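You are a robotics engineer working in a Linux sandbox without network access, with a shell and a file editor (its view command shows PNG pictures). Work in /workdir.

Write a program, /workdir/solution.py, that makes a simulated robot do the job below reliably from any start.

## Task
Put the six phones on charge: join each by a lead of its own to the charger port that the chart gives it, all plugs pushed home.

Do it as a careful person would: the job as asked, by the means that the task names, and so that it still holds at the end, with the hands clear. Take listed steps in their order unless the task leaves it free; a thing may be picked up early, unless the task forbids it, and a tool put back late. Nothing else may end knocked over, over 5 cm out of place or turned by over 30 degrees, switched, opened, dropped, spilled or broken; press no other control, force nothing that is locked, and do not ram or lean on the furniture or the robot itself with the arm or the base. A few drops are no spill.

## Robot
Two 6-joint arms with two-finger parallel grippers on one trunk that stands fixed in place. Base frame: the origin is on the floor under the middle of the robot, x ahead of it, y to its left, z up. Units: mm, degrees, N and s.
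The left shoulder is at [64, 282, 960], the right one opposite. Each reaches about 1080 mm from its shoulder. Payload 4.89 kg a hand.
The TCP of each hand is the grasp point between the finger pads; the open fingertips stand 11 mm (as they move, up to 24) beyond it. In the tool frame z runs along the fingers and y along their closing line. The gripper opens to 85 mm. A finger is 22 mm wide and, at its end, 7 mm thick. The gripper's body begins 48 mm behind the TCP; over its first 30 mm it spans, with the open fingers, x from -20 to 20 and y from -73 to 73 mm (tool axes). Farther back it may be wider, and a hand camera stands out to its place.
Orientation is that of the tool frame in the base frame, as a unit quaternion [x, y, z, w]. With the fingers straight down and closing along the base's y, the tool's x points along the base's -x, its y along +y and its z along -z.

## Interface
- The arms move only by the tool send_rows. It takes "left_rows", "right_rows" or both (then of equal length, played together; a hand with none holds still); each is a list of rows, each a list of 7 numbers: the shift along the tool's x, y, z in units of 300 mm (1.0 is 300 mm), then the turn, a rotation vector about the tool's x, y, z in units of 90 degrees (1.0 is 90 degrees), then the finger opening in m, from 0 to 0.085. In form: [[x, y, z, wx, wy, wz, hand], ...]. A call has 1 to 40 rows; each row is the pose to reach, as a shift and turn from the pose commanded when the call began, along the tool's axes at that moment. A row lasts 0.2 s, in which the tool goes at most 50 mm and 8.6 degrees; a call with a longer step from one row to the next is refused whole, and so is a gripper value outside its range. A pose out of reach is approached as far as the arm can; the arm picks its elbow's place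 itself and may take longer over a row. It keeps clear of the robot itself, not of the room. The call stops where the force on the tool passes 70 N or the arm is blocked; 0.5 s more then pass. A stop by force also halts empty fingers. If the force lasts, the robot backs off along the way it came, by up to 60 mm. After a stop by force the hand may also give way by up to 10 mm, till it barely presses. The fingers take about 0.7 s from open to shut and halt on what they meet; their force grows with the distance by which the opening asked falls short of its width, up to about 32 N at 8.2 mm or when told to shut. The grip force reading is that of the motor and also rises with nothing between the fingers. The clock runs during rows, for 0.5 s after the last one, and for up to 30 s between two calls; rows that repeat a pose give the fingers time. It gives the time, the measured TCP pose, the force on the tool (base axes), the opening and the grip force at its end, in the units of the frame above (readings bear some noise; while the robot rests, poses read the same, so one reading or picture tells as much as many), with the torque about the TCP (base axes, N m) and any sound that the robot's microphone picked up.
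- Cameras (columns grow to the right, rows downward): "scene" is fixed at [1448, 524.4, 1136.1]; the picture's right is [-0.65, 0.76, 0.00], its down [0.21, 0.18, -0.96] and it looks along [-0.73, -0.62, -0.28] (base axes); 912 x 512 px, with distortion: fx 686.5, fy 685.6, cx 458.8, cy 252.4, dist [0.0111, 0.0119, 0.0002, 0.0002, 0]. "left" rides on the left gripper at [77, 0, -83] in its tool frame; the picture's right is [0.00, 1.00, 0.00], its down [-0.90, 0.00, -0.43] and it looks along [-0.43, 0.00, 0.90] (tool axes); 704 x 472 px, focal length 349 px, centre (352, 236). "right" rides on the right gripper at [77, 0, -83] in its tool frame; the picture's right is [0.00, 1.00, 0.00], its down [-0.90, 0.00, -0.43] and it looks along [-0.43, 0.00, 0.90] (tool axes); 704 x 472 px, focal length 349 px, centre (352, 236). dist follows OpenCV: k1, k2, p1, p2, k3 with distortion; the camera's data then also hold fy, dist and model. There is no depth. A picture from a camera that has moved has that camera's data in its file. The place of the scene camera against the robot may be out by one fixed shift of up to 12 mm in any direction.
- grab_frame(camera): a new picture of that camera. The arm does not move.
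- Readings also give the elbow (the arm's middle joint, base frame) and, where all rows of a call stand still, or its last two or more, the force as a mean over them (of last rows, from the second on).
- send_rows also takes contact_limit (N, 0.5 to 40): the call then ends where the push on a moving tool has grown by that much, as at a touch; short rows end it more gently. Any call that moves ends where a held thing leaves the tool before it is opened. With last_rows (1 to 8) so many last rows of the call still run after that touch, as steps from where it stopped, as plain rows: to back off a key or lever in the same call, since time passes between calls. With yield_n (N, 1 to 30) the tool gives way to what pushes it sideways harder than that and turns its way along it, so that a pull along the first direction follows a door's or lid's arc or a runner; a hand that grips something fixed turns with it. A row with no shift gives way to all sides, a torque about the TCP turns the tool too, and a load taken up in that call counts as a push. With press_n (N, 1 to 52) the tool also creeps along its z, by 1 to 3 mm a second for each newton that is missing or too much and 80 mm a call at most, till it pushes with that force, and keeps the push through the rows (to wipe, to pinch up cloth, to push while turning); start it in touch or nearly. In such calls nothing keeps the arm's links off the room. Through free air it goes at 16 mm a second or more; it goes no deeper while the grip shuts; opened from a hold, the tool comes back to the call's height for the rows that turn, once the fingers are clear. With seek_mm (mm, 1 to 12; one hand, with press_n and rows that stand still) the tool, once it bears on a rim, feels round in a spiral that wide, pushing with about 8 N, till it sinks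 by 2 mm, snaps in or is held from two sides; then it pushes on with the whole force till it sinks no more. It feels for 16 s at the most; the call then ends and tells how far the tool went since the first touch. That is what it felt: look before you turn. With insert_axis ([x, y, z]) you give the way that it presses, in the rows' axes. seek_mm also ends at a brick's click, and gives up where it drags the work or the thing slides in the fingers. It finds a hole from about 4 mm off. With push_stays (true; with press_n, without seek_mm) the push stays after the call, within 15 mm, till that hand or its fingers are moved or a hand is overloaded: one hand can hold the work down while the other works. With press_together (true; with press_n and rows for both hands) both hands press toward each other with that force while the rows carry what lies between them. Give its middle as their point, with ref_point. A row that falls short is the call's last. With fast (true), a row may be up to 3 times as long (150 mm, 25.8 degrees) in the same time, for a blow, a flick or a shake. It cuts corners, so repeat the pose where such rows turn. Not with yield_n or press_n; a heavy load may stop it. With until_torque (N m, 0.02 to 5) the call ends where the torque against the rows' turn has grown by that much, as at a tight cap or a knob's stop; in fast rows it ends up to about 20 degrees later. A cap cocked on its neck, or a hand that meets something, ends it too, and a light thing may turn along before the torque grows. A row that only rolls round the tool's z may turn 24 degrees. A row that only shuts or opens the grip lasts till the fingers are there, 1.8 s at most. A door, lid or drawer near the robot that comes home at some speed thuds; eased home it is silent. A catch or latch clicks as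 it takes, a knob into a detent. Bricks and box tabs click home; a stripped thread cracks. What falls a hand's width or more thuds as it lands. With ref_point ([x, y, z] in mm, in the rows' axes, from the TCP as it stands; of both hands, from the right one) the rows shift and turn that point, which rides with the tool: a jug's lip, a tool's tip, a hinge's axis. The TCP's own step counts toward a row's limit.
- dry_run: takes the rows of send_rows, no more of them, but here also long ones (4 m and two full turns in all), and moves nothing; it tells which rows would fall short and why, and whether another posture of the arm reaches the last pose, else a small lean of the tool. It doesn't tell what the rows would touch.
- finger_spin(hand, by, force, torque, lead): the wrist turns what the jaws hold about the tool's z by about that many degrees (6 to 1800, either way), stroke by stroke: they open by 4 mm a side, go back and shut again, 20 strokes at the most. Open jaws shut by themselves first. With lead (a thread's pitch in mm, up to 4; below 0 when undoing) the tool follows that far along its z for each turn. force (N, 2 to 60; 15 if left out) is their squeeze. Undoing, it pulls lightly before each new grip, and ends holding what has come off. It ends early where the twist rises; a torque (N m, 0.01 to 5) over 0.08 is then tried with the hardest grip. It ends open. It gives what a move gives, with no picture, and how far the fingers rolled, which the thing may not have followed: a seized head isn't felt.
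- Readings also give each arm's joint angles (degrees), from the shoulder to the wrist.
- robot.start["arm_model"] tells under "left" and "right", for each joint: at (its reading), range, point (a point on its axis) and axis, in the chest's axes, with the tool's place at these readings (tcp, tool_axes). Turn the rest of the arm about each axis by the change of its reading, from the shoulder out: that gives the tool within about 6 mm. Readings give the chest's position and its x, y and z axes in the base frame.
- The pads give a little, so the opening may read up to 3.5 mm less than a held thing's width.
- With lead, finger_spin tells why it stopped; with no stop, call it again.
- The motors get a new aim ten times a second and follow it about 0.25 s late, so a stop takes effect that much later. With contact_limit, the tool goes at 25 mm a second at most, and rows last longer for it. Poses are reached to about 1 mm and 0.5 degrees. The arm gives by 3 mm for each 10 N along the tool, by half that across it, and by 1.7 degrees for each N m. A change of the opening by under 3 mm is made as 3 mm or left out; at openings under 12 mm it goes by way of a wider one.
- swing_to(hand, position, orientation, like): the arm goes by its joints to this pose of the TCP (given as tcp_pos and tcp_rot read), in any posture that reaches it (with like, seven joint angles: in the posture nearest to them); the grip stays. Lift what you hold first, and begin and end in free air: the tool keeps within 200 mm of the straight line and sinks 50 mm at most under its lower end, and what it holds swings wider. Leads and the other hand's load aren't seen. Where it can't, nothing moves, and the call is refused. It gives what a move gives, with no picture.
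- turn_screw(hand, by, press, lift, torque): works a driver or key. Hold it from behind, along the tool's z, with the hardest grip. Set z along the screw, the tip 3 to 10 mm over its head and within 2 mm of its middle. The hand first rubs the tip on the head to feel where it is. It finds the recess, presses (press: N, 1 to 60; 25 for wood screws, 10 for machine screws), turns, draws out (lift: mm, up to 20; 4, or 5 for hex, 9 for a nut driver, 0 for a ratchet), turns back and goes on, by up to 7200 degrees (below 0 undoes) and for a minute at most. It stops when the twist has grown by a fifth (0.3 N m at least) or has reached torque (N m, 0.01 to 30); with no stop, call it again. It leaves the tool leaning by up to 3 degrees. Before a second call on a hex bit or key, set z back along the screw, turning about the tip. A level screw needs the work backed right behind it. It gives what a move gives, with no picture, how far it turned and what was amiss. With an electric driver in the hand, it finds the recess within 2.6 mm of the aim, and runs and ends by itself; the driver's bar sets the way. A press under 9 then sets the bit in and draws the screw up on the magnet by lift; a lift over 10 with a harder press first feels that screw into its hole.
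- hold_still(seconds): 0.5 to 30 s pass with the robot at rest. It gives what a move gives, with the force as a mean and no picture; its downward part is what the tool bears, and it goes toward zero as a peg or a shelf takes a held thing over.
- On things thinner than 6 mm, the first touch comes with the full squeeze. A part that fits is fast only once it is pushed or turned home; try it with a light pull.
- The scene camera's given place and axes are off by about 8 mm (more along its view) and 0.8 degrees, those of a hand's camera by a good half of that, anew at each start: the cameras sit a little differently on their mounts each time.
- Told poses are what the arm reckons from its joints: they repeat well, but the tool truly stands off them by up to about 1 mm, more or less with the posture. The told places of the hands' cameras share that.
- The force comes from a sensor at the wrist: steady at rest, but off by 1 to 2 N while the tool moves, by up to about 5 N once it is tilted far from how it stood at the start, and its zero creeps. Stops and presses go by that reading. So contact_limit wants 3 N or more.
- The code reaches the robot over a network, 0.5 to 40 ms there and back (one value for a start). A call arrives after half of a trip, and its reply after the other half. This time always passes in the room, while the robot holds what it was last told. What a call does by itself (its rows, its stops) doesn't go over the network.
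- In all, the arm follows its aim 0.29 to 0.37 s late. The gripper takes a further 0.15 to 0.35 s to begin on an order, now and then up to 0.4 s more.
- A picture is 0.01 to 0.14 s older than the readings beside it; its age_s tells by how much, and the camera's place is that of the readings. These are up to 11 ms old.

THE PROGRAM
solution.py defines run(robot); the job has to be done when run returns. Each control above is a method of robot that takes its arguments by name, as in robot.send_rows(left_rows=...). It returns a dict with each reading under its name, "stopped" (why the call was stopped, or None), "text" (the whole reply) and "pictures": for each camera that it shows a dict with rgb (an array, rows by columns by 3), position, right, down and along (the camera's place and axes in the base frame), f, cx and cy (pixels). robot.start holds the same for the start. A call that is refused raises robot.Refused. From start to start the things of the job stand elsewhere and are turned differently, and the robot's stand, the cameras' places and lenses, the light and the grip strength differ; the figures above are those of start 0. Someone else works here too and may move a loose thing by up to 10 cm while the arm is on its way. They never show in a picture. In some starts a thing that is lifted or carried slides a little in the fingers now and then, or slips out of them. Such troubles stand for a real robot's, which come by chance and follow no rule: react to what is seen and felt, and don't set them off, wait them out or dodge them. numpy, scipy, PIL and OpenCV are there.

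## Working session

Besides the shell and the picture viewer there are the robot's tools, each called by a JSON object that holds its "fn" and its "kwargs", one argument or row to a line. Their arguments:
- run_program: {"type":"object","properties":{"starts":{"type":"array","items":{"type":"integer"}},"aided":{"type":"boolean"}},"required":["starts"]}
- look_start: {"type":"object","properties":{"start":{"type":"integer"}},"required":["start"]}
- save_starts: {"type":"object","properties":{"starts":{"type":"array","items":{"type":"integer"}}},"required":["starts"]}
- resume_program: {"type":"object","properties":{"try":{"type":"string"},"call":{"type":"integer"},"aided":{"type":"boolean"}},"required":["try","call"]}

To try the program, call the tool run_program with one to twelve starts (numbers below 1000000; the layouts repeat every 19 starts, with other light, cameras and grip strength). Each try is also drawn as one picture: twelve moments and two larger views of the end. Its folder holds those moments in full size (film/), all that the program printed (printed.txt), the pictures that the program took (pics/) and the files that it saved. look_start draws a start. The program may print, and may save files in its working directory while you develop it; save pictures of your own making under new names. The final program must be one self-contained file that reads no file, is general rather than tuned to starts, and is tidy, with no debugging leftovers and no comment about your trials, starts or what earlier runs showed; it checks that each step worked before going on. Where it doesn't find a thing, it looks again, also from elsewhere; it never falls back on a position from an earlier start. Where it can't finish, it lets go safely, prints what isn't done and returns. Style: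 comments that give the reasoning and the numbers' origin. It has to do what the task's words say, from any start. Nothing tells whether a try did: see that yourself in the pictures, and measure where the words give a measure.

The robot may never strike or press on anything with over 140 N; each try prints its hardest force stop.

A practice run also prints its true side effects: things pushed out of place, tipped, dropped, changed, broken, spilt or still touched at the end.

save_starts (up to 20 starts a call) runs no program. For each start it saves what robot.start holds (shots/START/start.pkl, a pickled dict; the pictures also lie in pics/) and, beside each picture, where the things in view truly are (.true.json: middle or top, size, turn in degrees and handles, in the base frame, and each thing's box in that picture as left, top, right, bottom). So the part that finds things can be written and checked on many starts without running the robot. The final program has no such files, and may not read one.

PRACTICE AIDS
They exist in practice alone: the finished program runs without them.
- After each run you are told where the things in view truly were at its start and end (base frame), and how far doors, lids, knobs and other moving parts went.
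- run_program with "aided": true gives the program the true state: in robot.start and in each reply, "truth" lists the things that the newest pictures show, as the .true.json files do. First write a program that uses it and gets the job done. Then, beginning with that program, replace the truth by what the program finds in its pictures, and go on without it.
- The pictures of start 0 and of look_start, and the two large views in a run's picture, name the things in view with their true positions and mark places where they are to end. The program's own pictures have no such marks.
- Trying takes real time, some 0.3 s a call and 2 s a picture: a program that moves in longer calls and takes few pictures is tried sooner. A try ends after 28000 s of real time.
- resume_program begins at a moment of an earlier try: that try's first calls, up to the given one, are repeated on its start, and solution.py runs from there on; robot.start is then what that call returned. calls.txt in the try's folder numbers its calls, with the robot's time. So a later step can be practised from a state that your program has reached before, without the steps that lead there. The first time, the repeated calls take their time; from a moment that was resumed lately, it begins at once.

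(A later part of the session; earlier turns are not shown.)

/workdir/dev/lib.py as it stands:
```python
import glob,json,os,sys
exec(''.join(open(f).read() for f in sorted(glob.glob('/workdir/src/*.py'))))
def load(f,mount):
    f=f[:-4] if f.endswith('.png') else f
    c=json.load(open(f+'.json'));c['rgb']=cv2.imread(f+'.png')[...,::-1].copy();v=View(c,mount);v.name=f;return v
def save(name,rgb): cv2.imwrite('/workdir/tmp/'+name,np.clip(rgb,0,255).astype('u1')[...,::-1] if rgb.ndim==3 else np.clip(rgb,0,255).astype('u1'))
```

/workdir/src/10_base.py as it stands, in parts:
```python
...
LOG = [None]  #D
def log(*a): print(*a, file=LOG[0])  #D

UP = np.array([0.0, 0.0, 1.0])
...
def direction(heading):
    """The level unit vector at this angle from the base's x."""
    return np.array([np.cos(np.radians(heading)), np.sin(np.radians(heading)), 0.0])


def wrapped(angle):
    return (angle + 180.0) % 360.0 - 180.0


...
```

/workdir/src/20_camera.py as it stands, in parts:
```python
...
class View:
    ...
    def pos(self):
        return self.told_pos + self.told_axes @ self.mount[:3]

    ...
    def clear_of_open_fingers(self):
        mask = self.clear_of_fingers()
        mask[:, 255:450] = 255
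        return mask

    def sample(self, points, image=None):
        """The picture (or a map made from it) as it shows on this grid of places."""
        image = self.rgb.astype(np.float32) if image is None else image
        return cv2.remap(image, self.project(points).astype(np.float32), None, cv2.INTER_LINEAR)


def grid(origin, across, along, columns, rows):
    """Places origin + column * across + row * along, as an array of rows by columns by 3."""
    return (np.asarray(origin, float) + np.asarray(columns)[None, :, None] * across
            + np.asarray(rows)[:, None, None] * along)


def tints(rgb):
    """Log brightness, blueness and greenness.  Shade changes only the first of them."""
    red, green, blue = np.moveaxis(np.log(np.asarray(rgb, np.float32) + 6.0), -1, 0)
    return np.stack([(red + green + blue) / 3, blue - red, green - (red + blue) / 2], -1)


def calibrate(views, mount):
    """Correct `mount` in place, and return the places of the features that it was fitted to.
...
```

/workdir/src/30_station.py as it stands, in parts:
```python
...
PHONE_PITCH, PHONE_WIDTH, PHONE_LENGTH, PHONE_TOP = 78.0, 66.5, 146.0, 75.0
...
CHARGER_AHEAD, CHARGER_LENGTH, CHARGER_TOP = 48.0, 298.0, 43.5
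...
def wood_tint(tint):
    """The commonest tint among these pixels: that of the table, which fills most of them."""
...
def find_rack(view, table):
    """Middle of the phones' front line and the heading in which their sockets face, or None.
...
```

View /workdir/tmp/m.jpg

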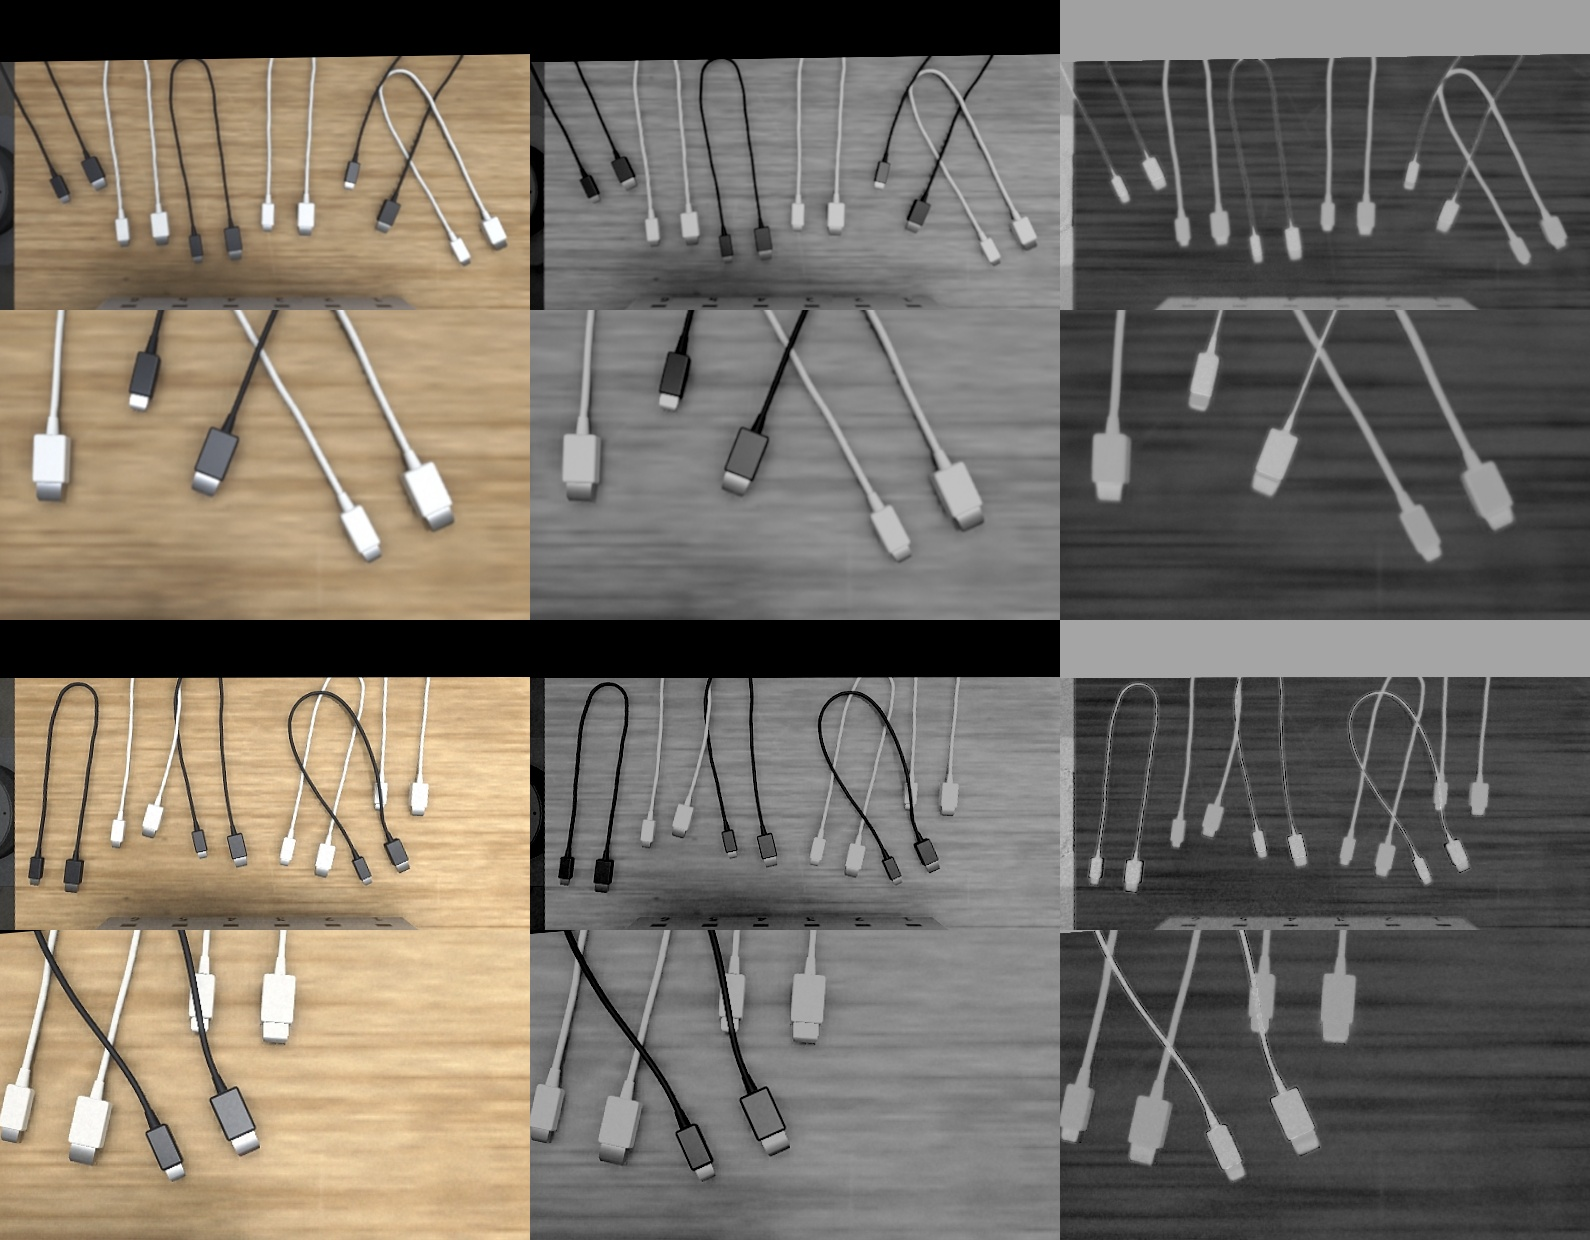

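```bash
cd /workdir; cat > src/40_plugs.py <<'E'

# ---------------------------------------------------------------------------------- the leads

class Kind:
    """The shape of a plug, measured in close pictures; the widths agree with the grip's reading."""

    def __init__(self, name, width, height, length, tip_width, tip_length):
        self.name, self.width, self.height, self.length = name, width, height, length
        self.tip_width, self.tip_length = tip_width, tip_length


WIDE, SMALL = Kind('wide', 16.0, 8.0, 24.0, 12.0, 9.0), Kind('small', 12.0, 7.0, 22.0, 8.3, 6.5)
SLEEVE_LENGTH, SLEEVE_WIDTH, CABLE_WIDTH = 10.0, 5.5, 3.6


class Plug:
    """A plug on the table.  `front` is the middle of its body's front face, where the metal tip
    begins; `heading` points from there back to its cable."""

    def __init__(self, kind, front, heading, white, score):
        self.kind, self.front, self.heading = kind, front, heading
        self.white, self.score = white, score

    def at(self, back, aside=0.0):
        return self.front + back * direction(self.heading) + aside * direction(self.heading - 90)

    @property
    def middle(self):
        return self.at(self.kind.length / 2)
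    def __repr__(self): return '%s%s(%.1f,%.1f,%.0f q%.2f)' % (self.kind.name[0], 'bw'[int(self.white)], *self.front[:2], self.heading, self.score)  #D


def outline(kind, step, slant=(0.0, 0.0)):
    """A filter that answers 1 to this plug's outline and 0 to any even ground.

    Rows run from the tip back along the cable.  Seen from aside, a plug shows its flanks too and
    looks wider and longer by its height times `slant` (less a little for its rounded edges).
    Also returned: the row of the body's front face.
    """
    fine = 0.25
    across, back = np.meshgrid(np.arange(-16, 16 + fine, fine), np.arange(-16, 46 + fine, fine))
    wider, longer = 0.4 * kind.height * np.abs(slant)
    shape = ((abs(across) < kind.width / 2 + wider) & (back > -longer)
             & (back < kind.length + longer))
    shape |= ((abs(across) < kind.tip_width / 2 + wider / 2) & (back > -kind.tip_length - longer / 2)
              & (back < 1))
    shape |= (abs(across) < SLEEVE_WIDTH / 2) & (back > 1) & (back < kind.length + SLEEVE_LENGTH)
    shape |= (abs(across) < CABLE_WIDTH / 2) & (back > 1)
    inward = cv2.distanceTransform(shape.astype(np.uint8), cv2.DIST_L2, 3) * fine
    outward = cv2.distanceTransform((~shape).astype(np.uint8), cv2.DIST_L2, 3) * fine
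    # The outline tells most, so the body's core counts for less; the cable soon bends away.
    fade = np.clip((kind.length + 19 - back) / 9, 0, 1)
    inside = shape * np.where(inward < 2.5, 1.0, 0.5) * fade
    outside = (~shape & (outward < 3.0)) * fade
    weights = (inside / inside.sum() - outside / outside.sum()).astype(np.float32)
    every = int(round(step / fine))
    weights = cv2.blur(weights, (every | 1, every | 1))[::every, ::every] * every ** 2
    return weights - weights.mean(), int(round(16 / step))


class Tabletop:
    """What one picture shows of the table in front of the station, as maps at 0.5 mm a cell."""

    STEP = 0.5

    def __init__(self, view, station):
        self.view, self.station = view, station
        self.height = station.table + 4.0  # half way up a plug
        self.origin = station.at(-330, -30, 4.0)
        places = grid(self.origin, station.across, station.ahead, np.arange(0, 720, self.STEP),
                      np.arange(0, 350, self.STEP))
        rgb = view.sample(places)
        self.seen = ((view.sample(places, view.clear_of_open_fingers()) > 250)
                     & ~station.hides(view.pos, places[::4, ::4]).repeat(4, 0).repeat(4, 1))
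        # White, black and metal all lack the wood's yellow, so the share of it that is missing
        # in a cell tells how much of the cell is covered, however blurred the picture is.
        yellow = rgb[..., 0] - rgb[..., 2] * station.cast
        bright = rgb.mean(2) + 1
        tint = tints(rgb[::4, ::4])
        wood = wood_tint(tint[self.seen[::4, ::4]])
        bare = (np.hypot(*np.moveaxis(tint[..., 1:] - wood[1:], -1, 0)) < 0.12) & self.seen[::4, ::4]
        bare = cv2.erode(bare.astype(np.uint8), np.ones((3, 3), np.uint8)).astype(np.float32)

        def of_bare_wood(values):
            """The values as the wood close by has them, in whatever shade lies there."""
            blurred = [cv2.GaussianBlur(layer, (0, 0), 3) + 0.01 * cv2.GaussianBlur(layer, (0, 0), 15)
                       for layer in (values[::4, ::4] * bare, bare)]
            usual = np.median(values[::4, ::4][bare > 0]) if bare.any() else 1.0
            return cv2.resize((blurred[0] + 1e-5 * usual) / (blurred[1] + 1e-5), values.shape[::-1])

        self.cover = np.clip(1.25 * (0.9 - yellow / np.maximum(of_bare_wood(yellow), 3)), 0, 1)
        self.cover[~self.seen] = 0.4
        self.shade = np.log(bright / of_bare_wood(bright))
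        # The table's top is the hull of the wood; the dark floor beyond it is no plug.
        self.on_table = np.zeros(self.seen.shape, np.uint8)
        solid = cv2.findNonZero(cv2.erode(bare, np.ones((3, 3), np.uint8)).astype(np.uint8))
        if solid is not None:
            cv2.fillConvexPoly(self.on_table, cv2.convexHull(solid) * 4, 1)
            self.on_table = cv2.dilate(self.on_table, np.ones((17, 17), np.uint8))

    def cells(self, points):
        offset = np.asarray(points) - self.origin
        return np.stack([offset @ self.station.across, offset @ self.station.ahead], -1) / self.STEP

    def read(self, layer, points):
        """A map's values at a grid of places."""
        return cv2.remap(layer.astype(np.float32, copy=False), self.cells(points).astype(np.float32),
                         None, cv2.INTER_LINEAR, borderMode=cv2.BORDER_REPLICATE)

    def as_seen(self, point):
        """Where a thing that is not on the table appears in the maps."""
        sight = point - self.view.pos
        return self.view.pos + sight * (self.height - self.view.pos[2]) / sight[2]

    def fit(self, middle, heading, kind, turns):
        """The best fit of a plug of this kind within 7 mm and these turns of a rough pose."""
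        sight = middle - self.view.pos
        best = (-1.0, None, None)
        weights, front_row = outline(kind, self.STEP, [sight @ direction(heading + turn) / sight[2]
                                                       for turn in (-90, 0)])
        columns = (np.arange(weights.shape[1] + 28) - weights.shape[1] // 2 - 14) * self.STEP
        rows = (np.arange(weights.shape[0] + 28) - front_row - 14) * self.STEP - kind.length / 2
        for turn in turns:
            places = grid(middle, direction(heading + turn - 90), direction(heading + turn),
                          columns, rows)
            scores = cv2.matchTemplate(self.read(self.cover, places), weights, cv2.TM_CCORR)
            _, score, _, (column, row) = cv2.minMaxLoc(scores)
            if score > best[0]:
                best = (score, places[row + front_row, column + weights.shape[1] // 2],
                        (heading + turn) % 360)
        score, front, heading = best
        # A black body may shine, so its round sleeve and cable are asked as well.
        spine = grid(front, direction(heading - 90), direction(heading), [-1, 0, 1],
                     np.arange(2, kind.length + 18))
        return Plug(kind, front, heading, np.median(self.read(self.shade, spine)) > -0.1, score)

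    def plug_near(self, middle, heading, kinds=(WIDE, SMALL)):
        rough = max((self.fit(middle, heading, kind, range(-12, 13, 6)) for kind in kinds),
                    key=lambda plug: plug.score)
        return self.fit(rough.middle, rough.heading, rough.kind, range(-4, 5))

    def plugs(self):
        """All that looks like a loose plug, the surest first."""
        cover = cv2.resize(self.cover, None, fx=0.5, fy=0.5, interpolation=cv2.INTER_AREA)
        weights, front_row = outline(Kind('either', 14.5, 7.5, 23.0, 10.0, 8.0), 1.0)
        headings, answers = np.arange(0, 360, 15), []
        for heading in headings:
            turn = cv2.getRotationMatrix2D((weights.shape[1] // 2, front_row + 11.5),
                                           float(self.station.heading - heading), 1.0)
            turn[:, 2] += 36 - np.array([weights.shape[1] // 2, front_row + 11.5])
            answers.append(cv2.filter2D(cover, -1, cv2.warpAffine(weights, turn, (73, 73))))
        best, which = np.max(answers, 0), np.argmax(answers, 0)
        best[~(self.seen & (self.on_table > 0))[::2, ::2]] = 0
        peaks = np.argwhere((best == cv2.dilate(best, np.ones((9, 9), np.uint8))) & (best > 0.27))
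        found = []
        for row, column in sorted(peaks, key=lambda peak: -best[tuple(peak)])[:30]:
            middle = self.origin + column * self.station.across + row * self.station.ahead
            if all(np.linalg.norm(middle - plug.middle) > 11 or plug.score < 0.6 for plug in found):
                found += [self.plug_near(middle, headings[which[row, column]] + flip)
                          for flip in (0, 180)]
        kept = []
        for plug in sorted(found, key=lambda plug: -plug.score):
            spine = np.array([plug.at(back) for back in (0, 11, 22)])
            if plug.score > 0.35 and all(
                    np.linalg.norm(spine - other.at(back), axis=1).min() > 9
                    for other in kept for back in (-4, 4, 12, 20, 28)):
                kept.append(plug)
        return kept

E
cat >> src/30_station.py <<'E'

class Station:
    """Charger and rack.  The origin is on the table, under the middle of the charger's face."""

    def __init__(self, origin, heading):
        self.origin, self.heading = np.asarray(origin, float), heading
        self.across, self.ahead = direction(heading - 90), direction(heading)
        self.cast = 1.0  # red over blue of a white thing in this camera's pictures

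    @property
    def table(self):
        return self.origin[2]

    def at(self, across, ahead, height=0.0):
        return self.origin + across * self.across + ahead * self.ahead + height * UP

    def local(self, points):
        return (np.asarray(points) - self.origin) @ np.column_stack([self.across, self.ahead, UP])

    def holds(self, points, margin=0.0):
        """Which of the points lie within `margin` of the charger, or of the rack with its phones.
        The shelf stands out 5 mm from under the phones, and 13 mm beside them."""
        across, ahead, height = np.moveaxis(self.local(points), -1, 0)
        return (((abs(across) < CHARGER_LENGTH / 2 + margin) & (ahead < margin)
                 & (height < CHARGER_TOP + margin))
                | ((abs(across) < 3 * PHONE_PITCH + 7 + margin) & (ahead < 5 - CHARGER_AHEAD + margin)
                   & (height < PHONE_TOP + margin)))

    def hides(self, eye, places):
        """Which of these places on the table the furniture hides from that eye."""
        rise = (eye - places) / (eye[2] - places[..., 2:])
        return np.any([self.holds(places + height * rise, 2.0) for height in (0, 20, 39, 55, 71)], 0)

E
cat > dev/t_plug.py <<'E'
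exec(open('dev/lib.py').read())
LOG[0]=open('/dev/null','w');rows=[]
for s in range(8):
    m=np.zeros(6);vs=[load(f,m) for f in sorted(glob.glob(f'runs/012_start{s}/pics/*_right.png'))[1:]]
    calibrate(vs[:8],m);c,h=find_rack(vs[0],740);c[2]=740;st=Station(c+direction(h)*47,h)
    top=vs[0].sample(grid(st.at(0,-6,CHARGER_TOP),st.across,st.ahead,np.arange(-130,130),np.arange(-25,0)));w=np.median(top.reshape(-1,3),0);st.cast=w[0]/w[2]
    T={tuple(t['centre']):t for tt in pickle.load(open(f'runs/012_start{s}/truth.pkl','rb')) if tt for t in tt if 'plug' in t['name']}
    for k in (7,8,9,10):
        t0=time.time();tt=Tabletop(vs[k],st);t1=time.time();P=tt.plugs();t2=time.time();line=''
        for p in P:
            c=p.at((p.kind.length-p.kind.tip_length)/2);t=min(T.values(),key=lambda t:np.linalg.norm(t['centre']-c));d=(c-t['centre'])
            if np.linalg.norm(d)>8: line+=' [%r]'%p;continue
            ok=t['name'].startswith(p.kind.name) and (('white' in t['name'])==p.white)
            line+=' %s%.2f(%.0f,%.0f,%.0f)'%('' if ok else 'WRONG',p.score,d@direction(p.heading-90),d@direction(p.heading),wrapped(p.heading-t['yaw']+90))
        print(s,k,'cast %.2f'%st.cast,len(P),line)
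        if k==7 and s in(1,3,5,6): rows.append(np.hstack([255*tt.cover*(0.5+0.5*tt.on_table),128+120*tt.shade])[::-2,::2])
print(t1-t0,t2-t1);save('m.jpg',np.vstack(rows))
E
python3 dev/t_plug.py
```

```text
0 7 cast 0.96 13  [wb(677.3,56.8,85 q0.73)] 0.72(0,-0,0) [sb(639.0,59.9,84 q0.69)] 0.68(-0,0,1) 0.67(0,-1,0) 0.67(-0,-1,1) 0.58(-0,-1,0) 0.58(-0,-0,0) 0.55(-0,0,1) 0.55(1,-1,1) 0.55(-1,-1,0) 0.54(-0,-1,0) [sb(939.6,150.6,197 q0.35)]
0 8 cast 0.96 6  0.73(-0,-1,1) 0.70(1,0,-2) 0.61(0,-0,1) 0.58(1,-1,2) 0.53(0,-1,0) 0.50(1,-0,1)
0 9 cast 0.96 9  0.79(-0,0,0) 0.75(-1,-0,1) 0.73(-0,-1,1) 0.70(1,-1,2) 0.64(-1,-1,0) 0.63(-0,-0,1) 0.60(-1,-1,0) 0.59(-0,-1,0) 0.51(-0,-0,0)
0 10 cast 0.96 7  0.78(-1,-0,0) 0.77(-0,-1,-1) 0.71(-2,0,2) 0.66(-0,-0,0) 0.63(1,-1,0) 0.61(-1,0,-1) 0.59(-1,-0,-2)
1 7 cast 0.80 7  0.75(1,-0,0) 0.73(1,-0,0) [sb(601.7,-100.4,93 q0.72)] [wb(639.0,-99.0,92 q0.71)] 0.71(1,0,1) 0.71(0,-0,1) 0.46(-0,-0,-1)
1 8 cast 0.80 6  [wb(639.2,-98.5,93 q0.79)] [sb(601.9,-100.4,94 q0.78)] 0.74(1,0,1) 0.74(1,0,0) WRONG0.41(-0,2,-1) 0.37(0,1,1)
1 9 cast 0.80 8  0.81(1,-0,0) 0.78(1,0,0) 0.73(1,-1,1) [wb(638.3,-98.5,91 q0.72)] [sb(601.7,-99.9,93 q0.70)] 0.68(3,-0,2) 0.51(-0,1,-1) 0.51(-0,0,-1)
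1 10 cast 0.80 6  0.81(0,-0,1) 0.78(1,1,0) 0.73(-0,-0,-2) 0.40(0,1,-3) 0.39(2,7,2) [sb(873.2,27.6,233 q0.36)]
2 7 cast 0.85 12  0.77(-1,-0,0) [wb(627.0,-66.3,97 q0.75)] 0.75(-1,1,-1) [sb(590.0,-70.9,98 q0.73)] 0.72(1,0,1) 0.64(0,1,1) 0.52(-0,0,0) 0.51(-0,-0,0) 0.51(-0,0,1) 0.49(-0,0,1) 0.46(-0,1,2) 0.45(1,1,3)
2 8 cast 0.85 7  [wb(627.2,-65.8,98 q0.80)] [sb(590.1,-71.0,98 q0.78)] 0.73(-1,1,0) 0.72(0,1,1) 0.56(-0,0,1) 0.54(1,0,2) 0.47(-0,0,2)
2 9 cast 0.85 9  0.79(-1,0,-1) 0.77(-1,1,0) [wb(626.4,-65.6,97 q0.71)] 0.70(1,0,2) 0.64(-0,1,0) 0.50(-1,0,-1) 0.49(-0,0,-1) 0.42(-0,-0,1) 0.36(-1,1,4)
2 10 cast 0.85 6  0.70(-0,1,0) 0.61(-0,0,1) 0.55(-1,0,-1) 0.54(-0,0,0) WRONG0.50(3,5,5) 0.41(-0,1,1)
3 7 cast 0.89 12  [wb(636.9,39.9,114 q0.71)] 0.70(-0,-1,-1) 0.69(0,0,0) 0.69(-1,-1,0) [sb(603.1,23.9,115 q0.68)] 0.67(0,-0,0) 0.55(-0,-0,-1) 0.54(-0,-0,0) 0.51(0,-0,0) 0.51(0,-0,0) 0.49(0,-0,2) 0.49(0,-1,2)
3 8 cast 0.89 8  [sb(603.3,23.5,115 q0.74)] 0.74(-1,-1,0) 0.69(1,-0,1) 0.58(-0,-0,0) 0.57(0,-0,1) 0.52(-0,-0,2) [wb(637.6,39.3,115 q0.52)] 0.39(0,0,6)
3 9 cast 0.89 9  0.77(0,-1,0) 0.75(-0,-1,0) 0.71(1,0,0) 0.63(0,-1,-1) 0.60(-1,-0,-1) 0.59(0,-0,0) 0.57(-0,-0,0) 0.56(1,0,1) [wb(637.5,38.8,115 q0.54)]
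3 10 cast 0.89 7  0.77(-0,-0,0) 0.73(0,-0,0) 0.58(-1,0,-1) 0.57(-0,-0,0) 0.52(-0,-0,1) 0.50(0,-1,1) WRONG0.44(2,-3,-3)
4 7 cast 0.95 12  0.74(0,-0,0) 0.74(0,1,1) 0.74(0,1,0) 0.74(0,0,1) [wb(623.0,-78.7,110 q0.73)] [sb(588.3,-91.9,111 q0.71)] 0.60(1,1,1) 0.59(0,-0,-1) 0.58(1,-0,-1) 0.58(1,0,0) 0.53(1,2,2) 0.53(2,2,2)
4 8 cast 0.95 8  [wb(623.1,-78.7,111 q0.78)] [sb(587.9,-92.0,111 q0.78)] 0.77(-0,-0,0) 0.75(1,-1,2) 0.63(0,-1,0) 0.62(1,-0,0) 0.56(1,0,1) 0.49(2,0,1)
4 9 cast 0.95 9  0.79(0,-0,1) 0.78(0,-1,0) 0.77(0,-0,0) 0.76(0,1,2) 0.71(1,0,1) 0.71(1,0,0) 0.64(1,-0,-2) [wb(622.7,-79.0,107 q0.62)] 0.61(0,-0,0)
4 10 cast 0.95 7  0.77(-0,1,0) 0.76(1,-0,0) 0.69(0,-1,-1) 0.65(1,1,0) 0.62(1,-0,0) 0.36(1,1,1) [sb(781.3,-11.2,259 q0.36)]
5 7 cast 0.95 14  0.77(0,-0,0) 0.77(1,-0,1) 0.76(-0,0,1) [wb(610.6,-43.5,82 q0.75)] [sb(573.5,-38.4,83 q0.74)] 0.74(1,-0,1) 0.69(1,-0,1) 0.68(1,0,1) 0.68(-0,0,-1) 0.66(-0,0,0) 0.66(1,0,1) 0.57(0,-0,0) [sw(719.0,150.4,265 q0.43)] [sb(717.2,86.2,92 q0.35)]
5 8 cast 0.95 7  [wb(611.2,-44.0,82 q0.81)] [sb(573.9,-38.7,83 q0.79)] 0.77(1,-1,1) 0.74(2,-1,2) 0.65(1,1,0) 0.65(0,0,0) 0.54(1,1,0)
5 9 cast 0.95 12  0.83(0,-1,0) 0.81(0,-1,0) 0.76(0,-1,1) 0.72(2,-1,1) [wb(610.3,-43.7,82 q0.71)] 0.71(1,0,1) 0.68(2,-0,1) 0.61(0,-0,-1) 0.61(-0,-0,-1) WRONG0.53(-1,-1,-171) 0.50(2,-1,2) [sb(868.1,29.5,305 q0.37)]
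5 10 cast 0.95 6  0.81(-0,-0,0) 0.81(1,-0,0) 0.64(0,0,-1) 0.63(1,0,0) 0.61(0,0,0) 0.61(-0,-0,-1)
6 7 cast 0.89 14  [wb(636.0,19.0,89 q0.76)] 0.75(1,-0,0) [sb(595.0,-6.0,89 q0.73)] 0.73(1,-0,0) 0.72(1,1,0) 0.69(2,1,0) 0.54(2,1,0) 0.52(1,-0,-1) 0.51(1,0,0) 0.50(1,0,0) 0.43(2,1,1) [sb(916.4,76.3,255 q0.38)] [sb(639.4,73.1,96 q0.37)] 0.36(-5,-3,157)
6 8 cast 0.89 6  0.73(1,-0,1) 0.70(2,-0,2) 0.57(1,1,1) [sb(594.7,-6.5,90 q0.51)] 0.49(1,-0,1) 0.48(0,-0,1)
6 9 cast 0.89 8  0.82(0,-0,0) 0.79(1,-0,0) 0.74(1,1,1) 0.67(2,0,1) 0.56(1,1,0) 0.55(0,-0,-1) 0.55(0,-0,0) 0.52(1,0,0)
6 10 cast 0.89 7  0.81(1,1,-1) 0.80(1,1,0) 0.51(-0,1,-2) 0.48(1,-0,-2) 0.47(1,0,-1) 0.45(1,0,1) 0.38(1,2,-3)
7 7 cast 1.00 12  0.73(-2,-0,0) 0.72(-2,-0,0) 0.71(-1,-1,0) [wb(618.3,-20.8,93 q0.70)] [sb(580.8,-22.7,93 q0.70)] 0.69(-1,-1,1) 0.62(-1,0,-1) 0.61(-0,-1,1) 0.60(-1,-1,0) 0.60(-1,-2,0) 0.59(-0,-1,1) 0.59(-1,-0,-1)
7 8 cast 1.00 7  [wb(617.6,-20.7,93 q0.77)] [sb(580.3,-22.7,93 q0.75)] 0.73(-2,1,1) 0.70(-2,-0,1) 0.67(-1,0,0) 0.65(-1,-0,1) 0.52(-2,-1,-1)
7 9 cast 1.00 9  0.80(-2,0,0) 0.77(-1,0,0) 0.74(-2,-0,0) 0.72(-1,-1,1) 0.69(-0,-1,1) 0.69(-1,-1,1) [wb(618.0,-20.3,92 q0.68)] 0.62(-1,1,-1) 0.58(-0,0,0)
7 10 cast 1.00 7  0.80(-1,-0,-1) 0.80(-0,0,0) 0.68(-1,-1,0) 0.64(-1,-1,-1) 0.61(-1,-0,0) 0.56(-1,-2,0) WRONG0.39(1,-3,-12)
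0.15134072303771973 0.7291407585144043
```

View /workdir/tmp/m.jpg

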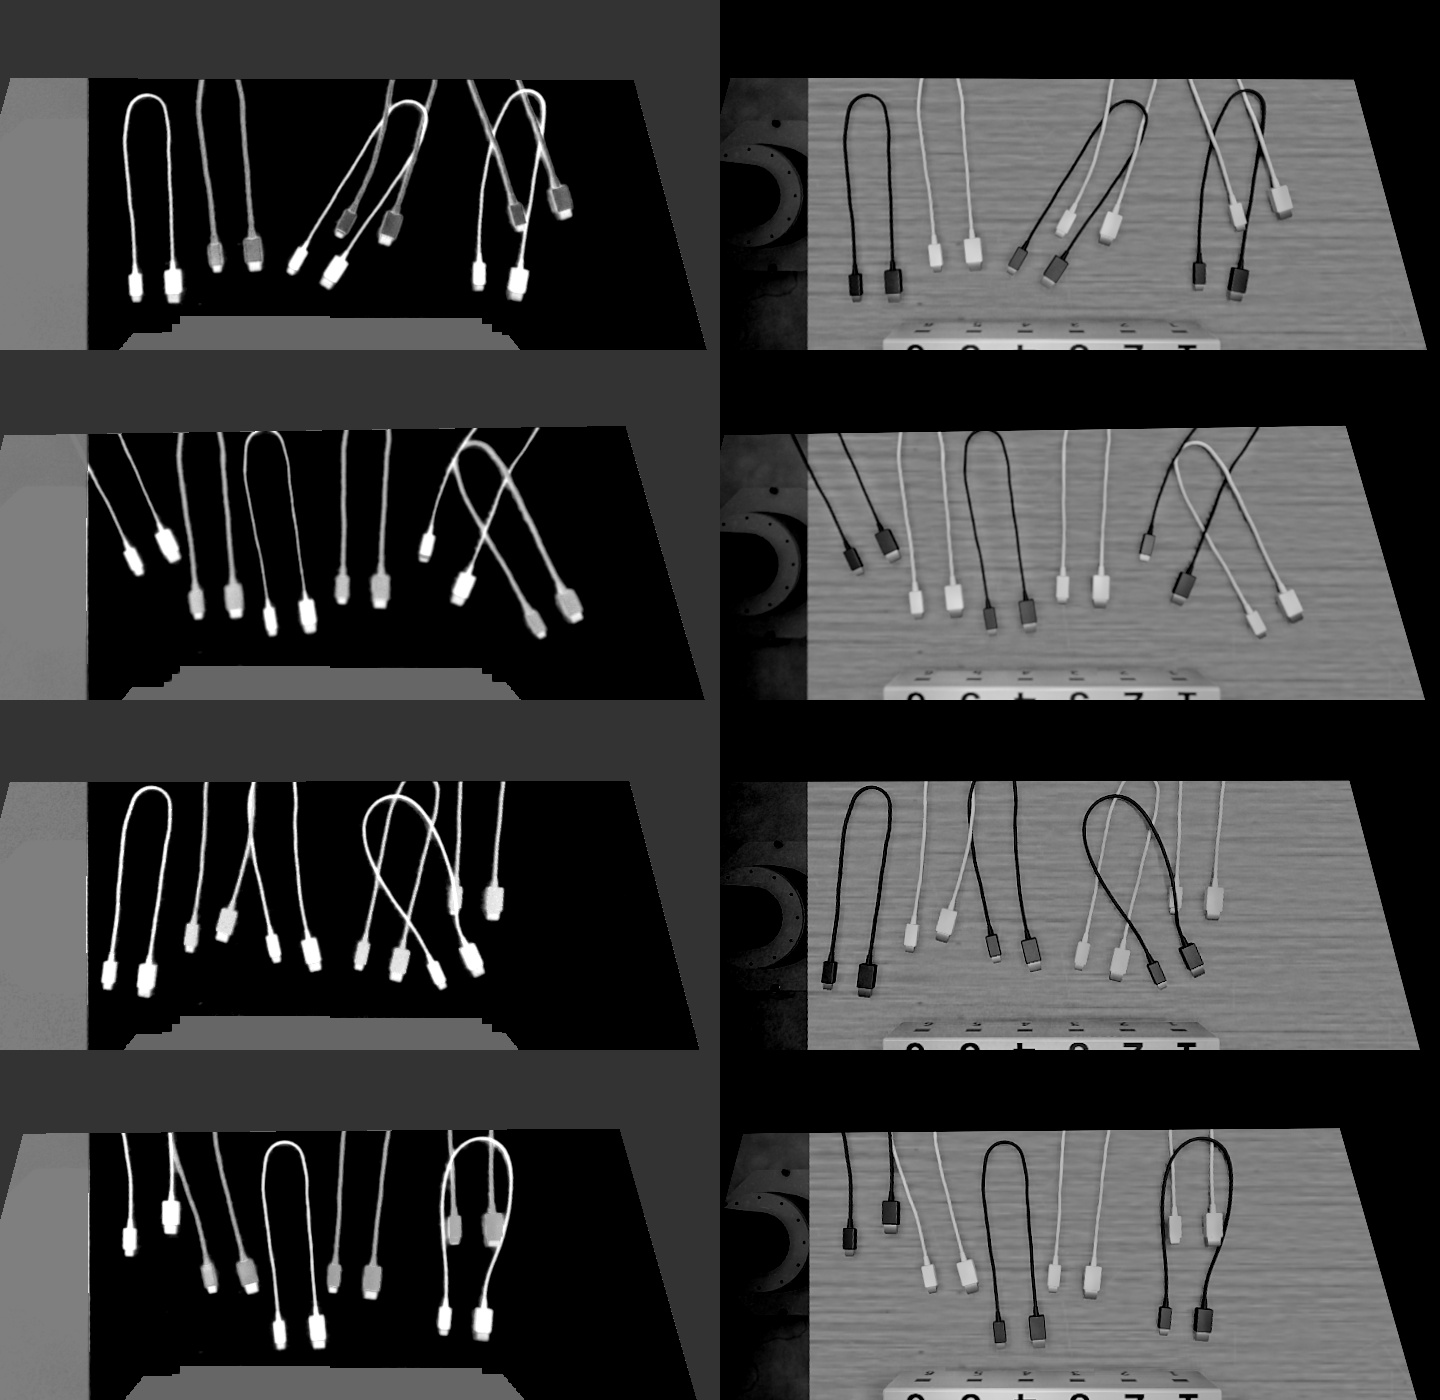

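```bash
cd /workdir; ls src dev runs
```

```text
dev:
ba.py
base.py
collect.py
e1.py
e2.py
e3.py
e4.py
e5.py
e6.py
e7.py
e8.py
e9.py
fetch.py
lib.py
mont.py
reach.py
stations.py
t_arm.py
t_cal.py
t_feat.py
t_hole.py
t_plug.py
tri.py
tri2.py

runs:
002_start0
003_start1
003_start2
003_start3
003_start4
003_start5
003_start6
003_start7
003_start8
003_start9
004_start0
005_start0
006_start0
007_start0
008_start0
009_start0
010_start0
011_start0
012_start0
012_start1
012_start2
012_start3
012_start4
012_start5
012_start6
012_start7

src:
10_base.py
20_camera.py
30_station.py
40_plugs.py
```

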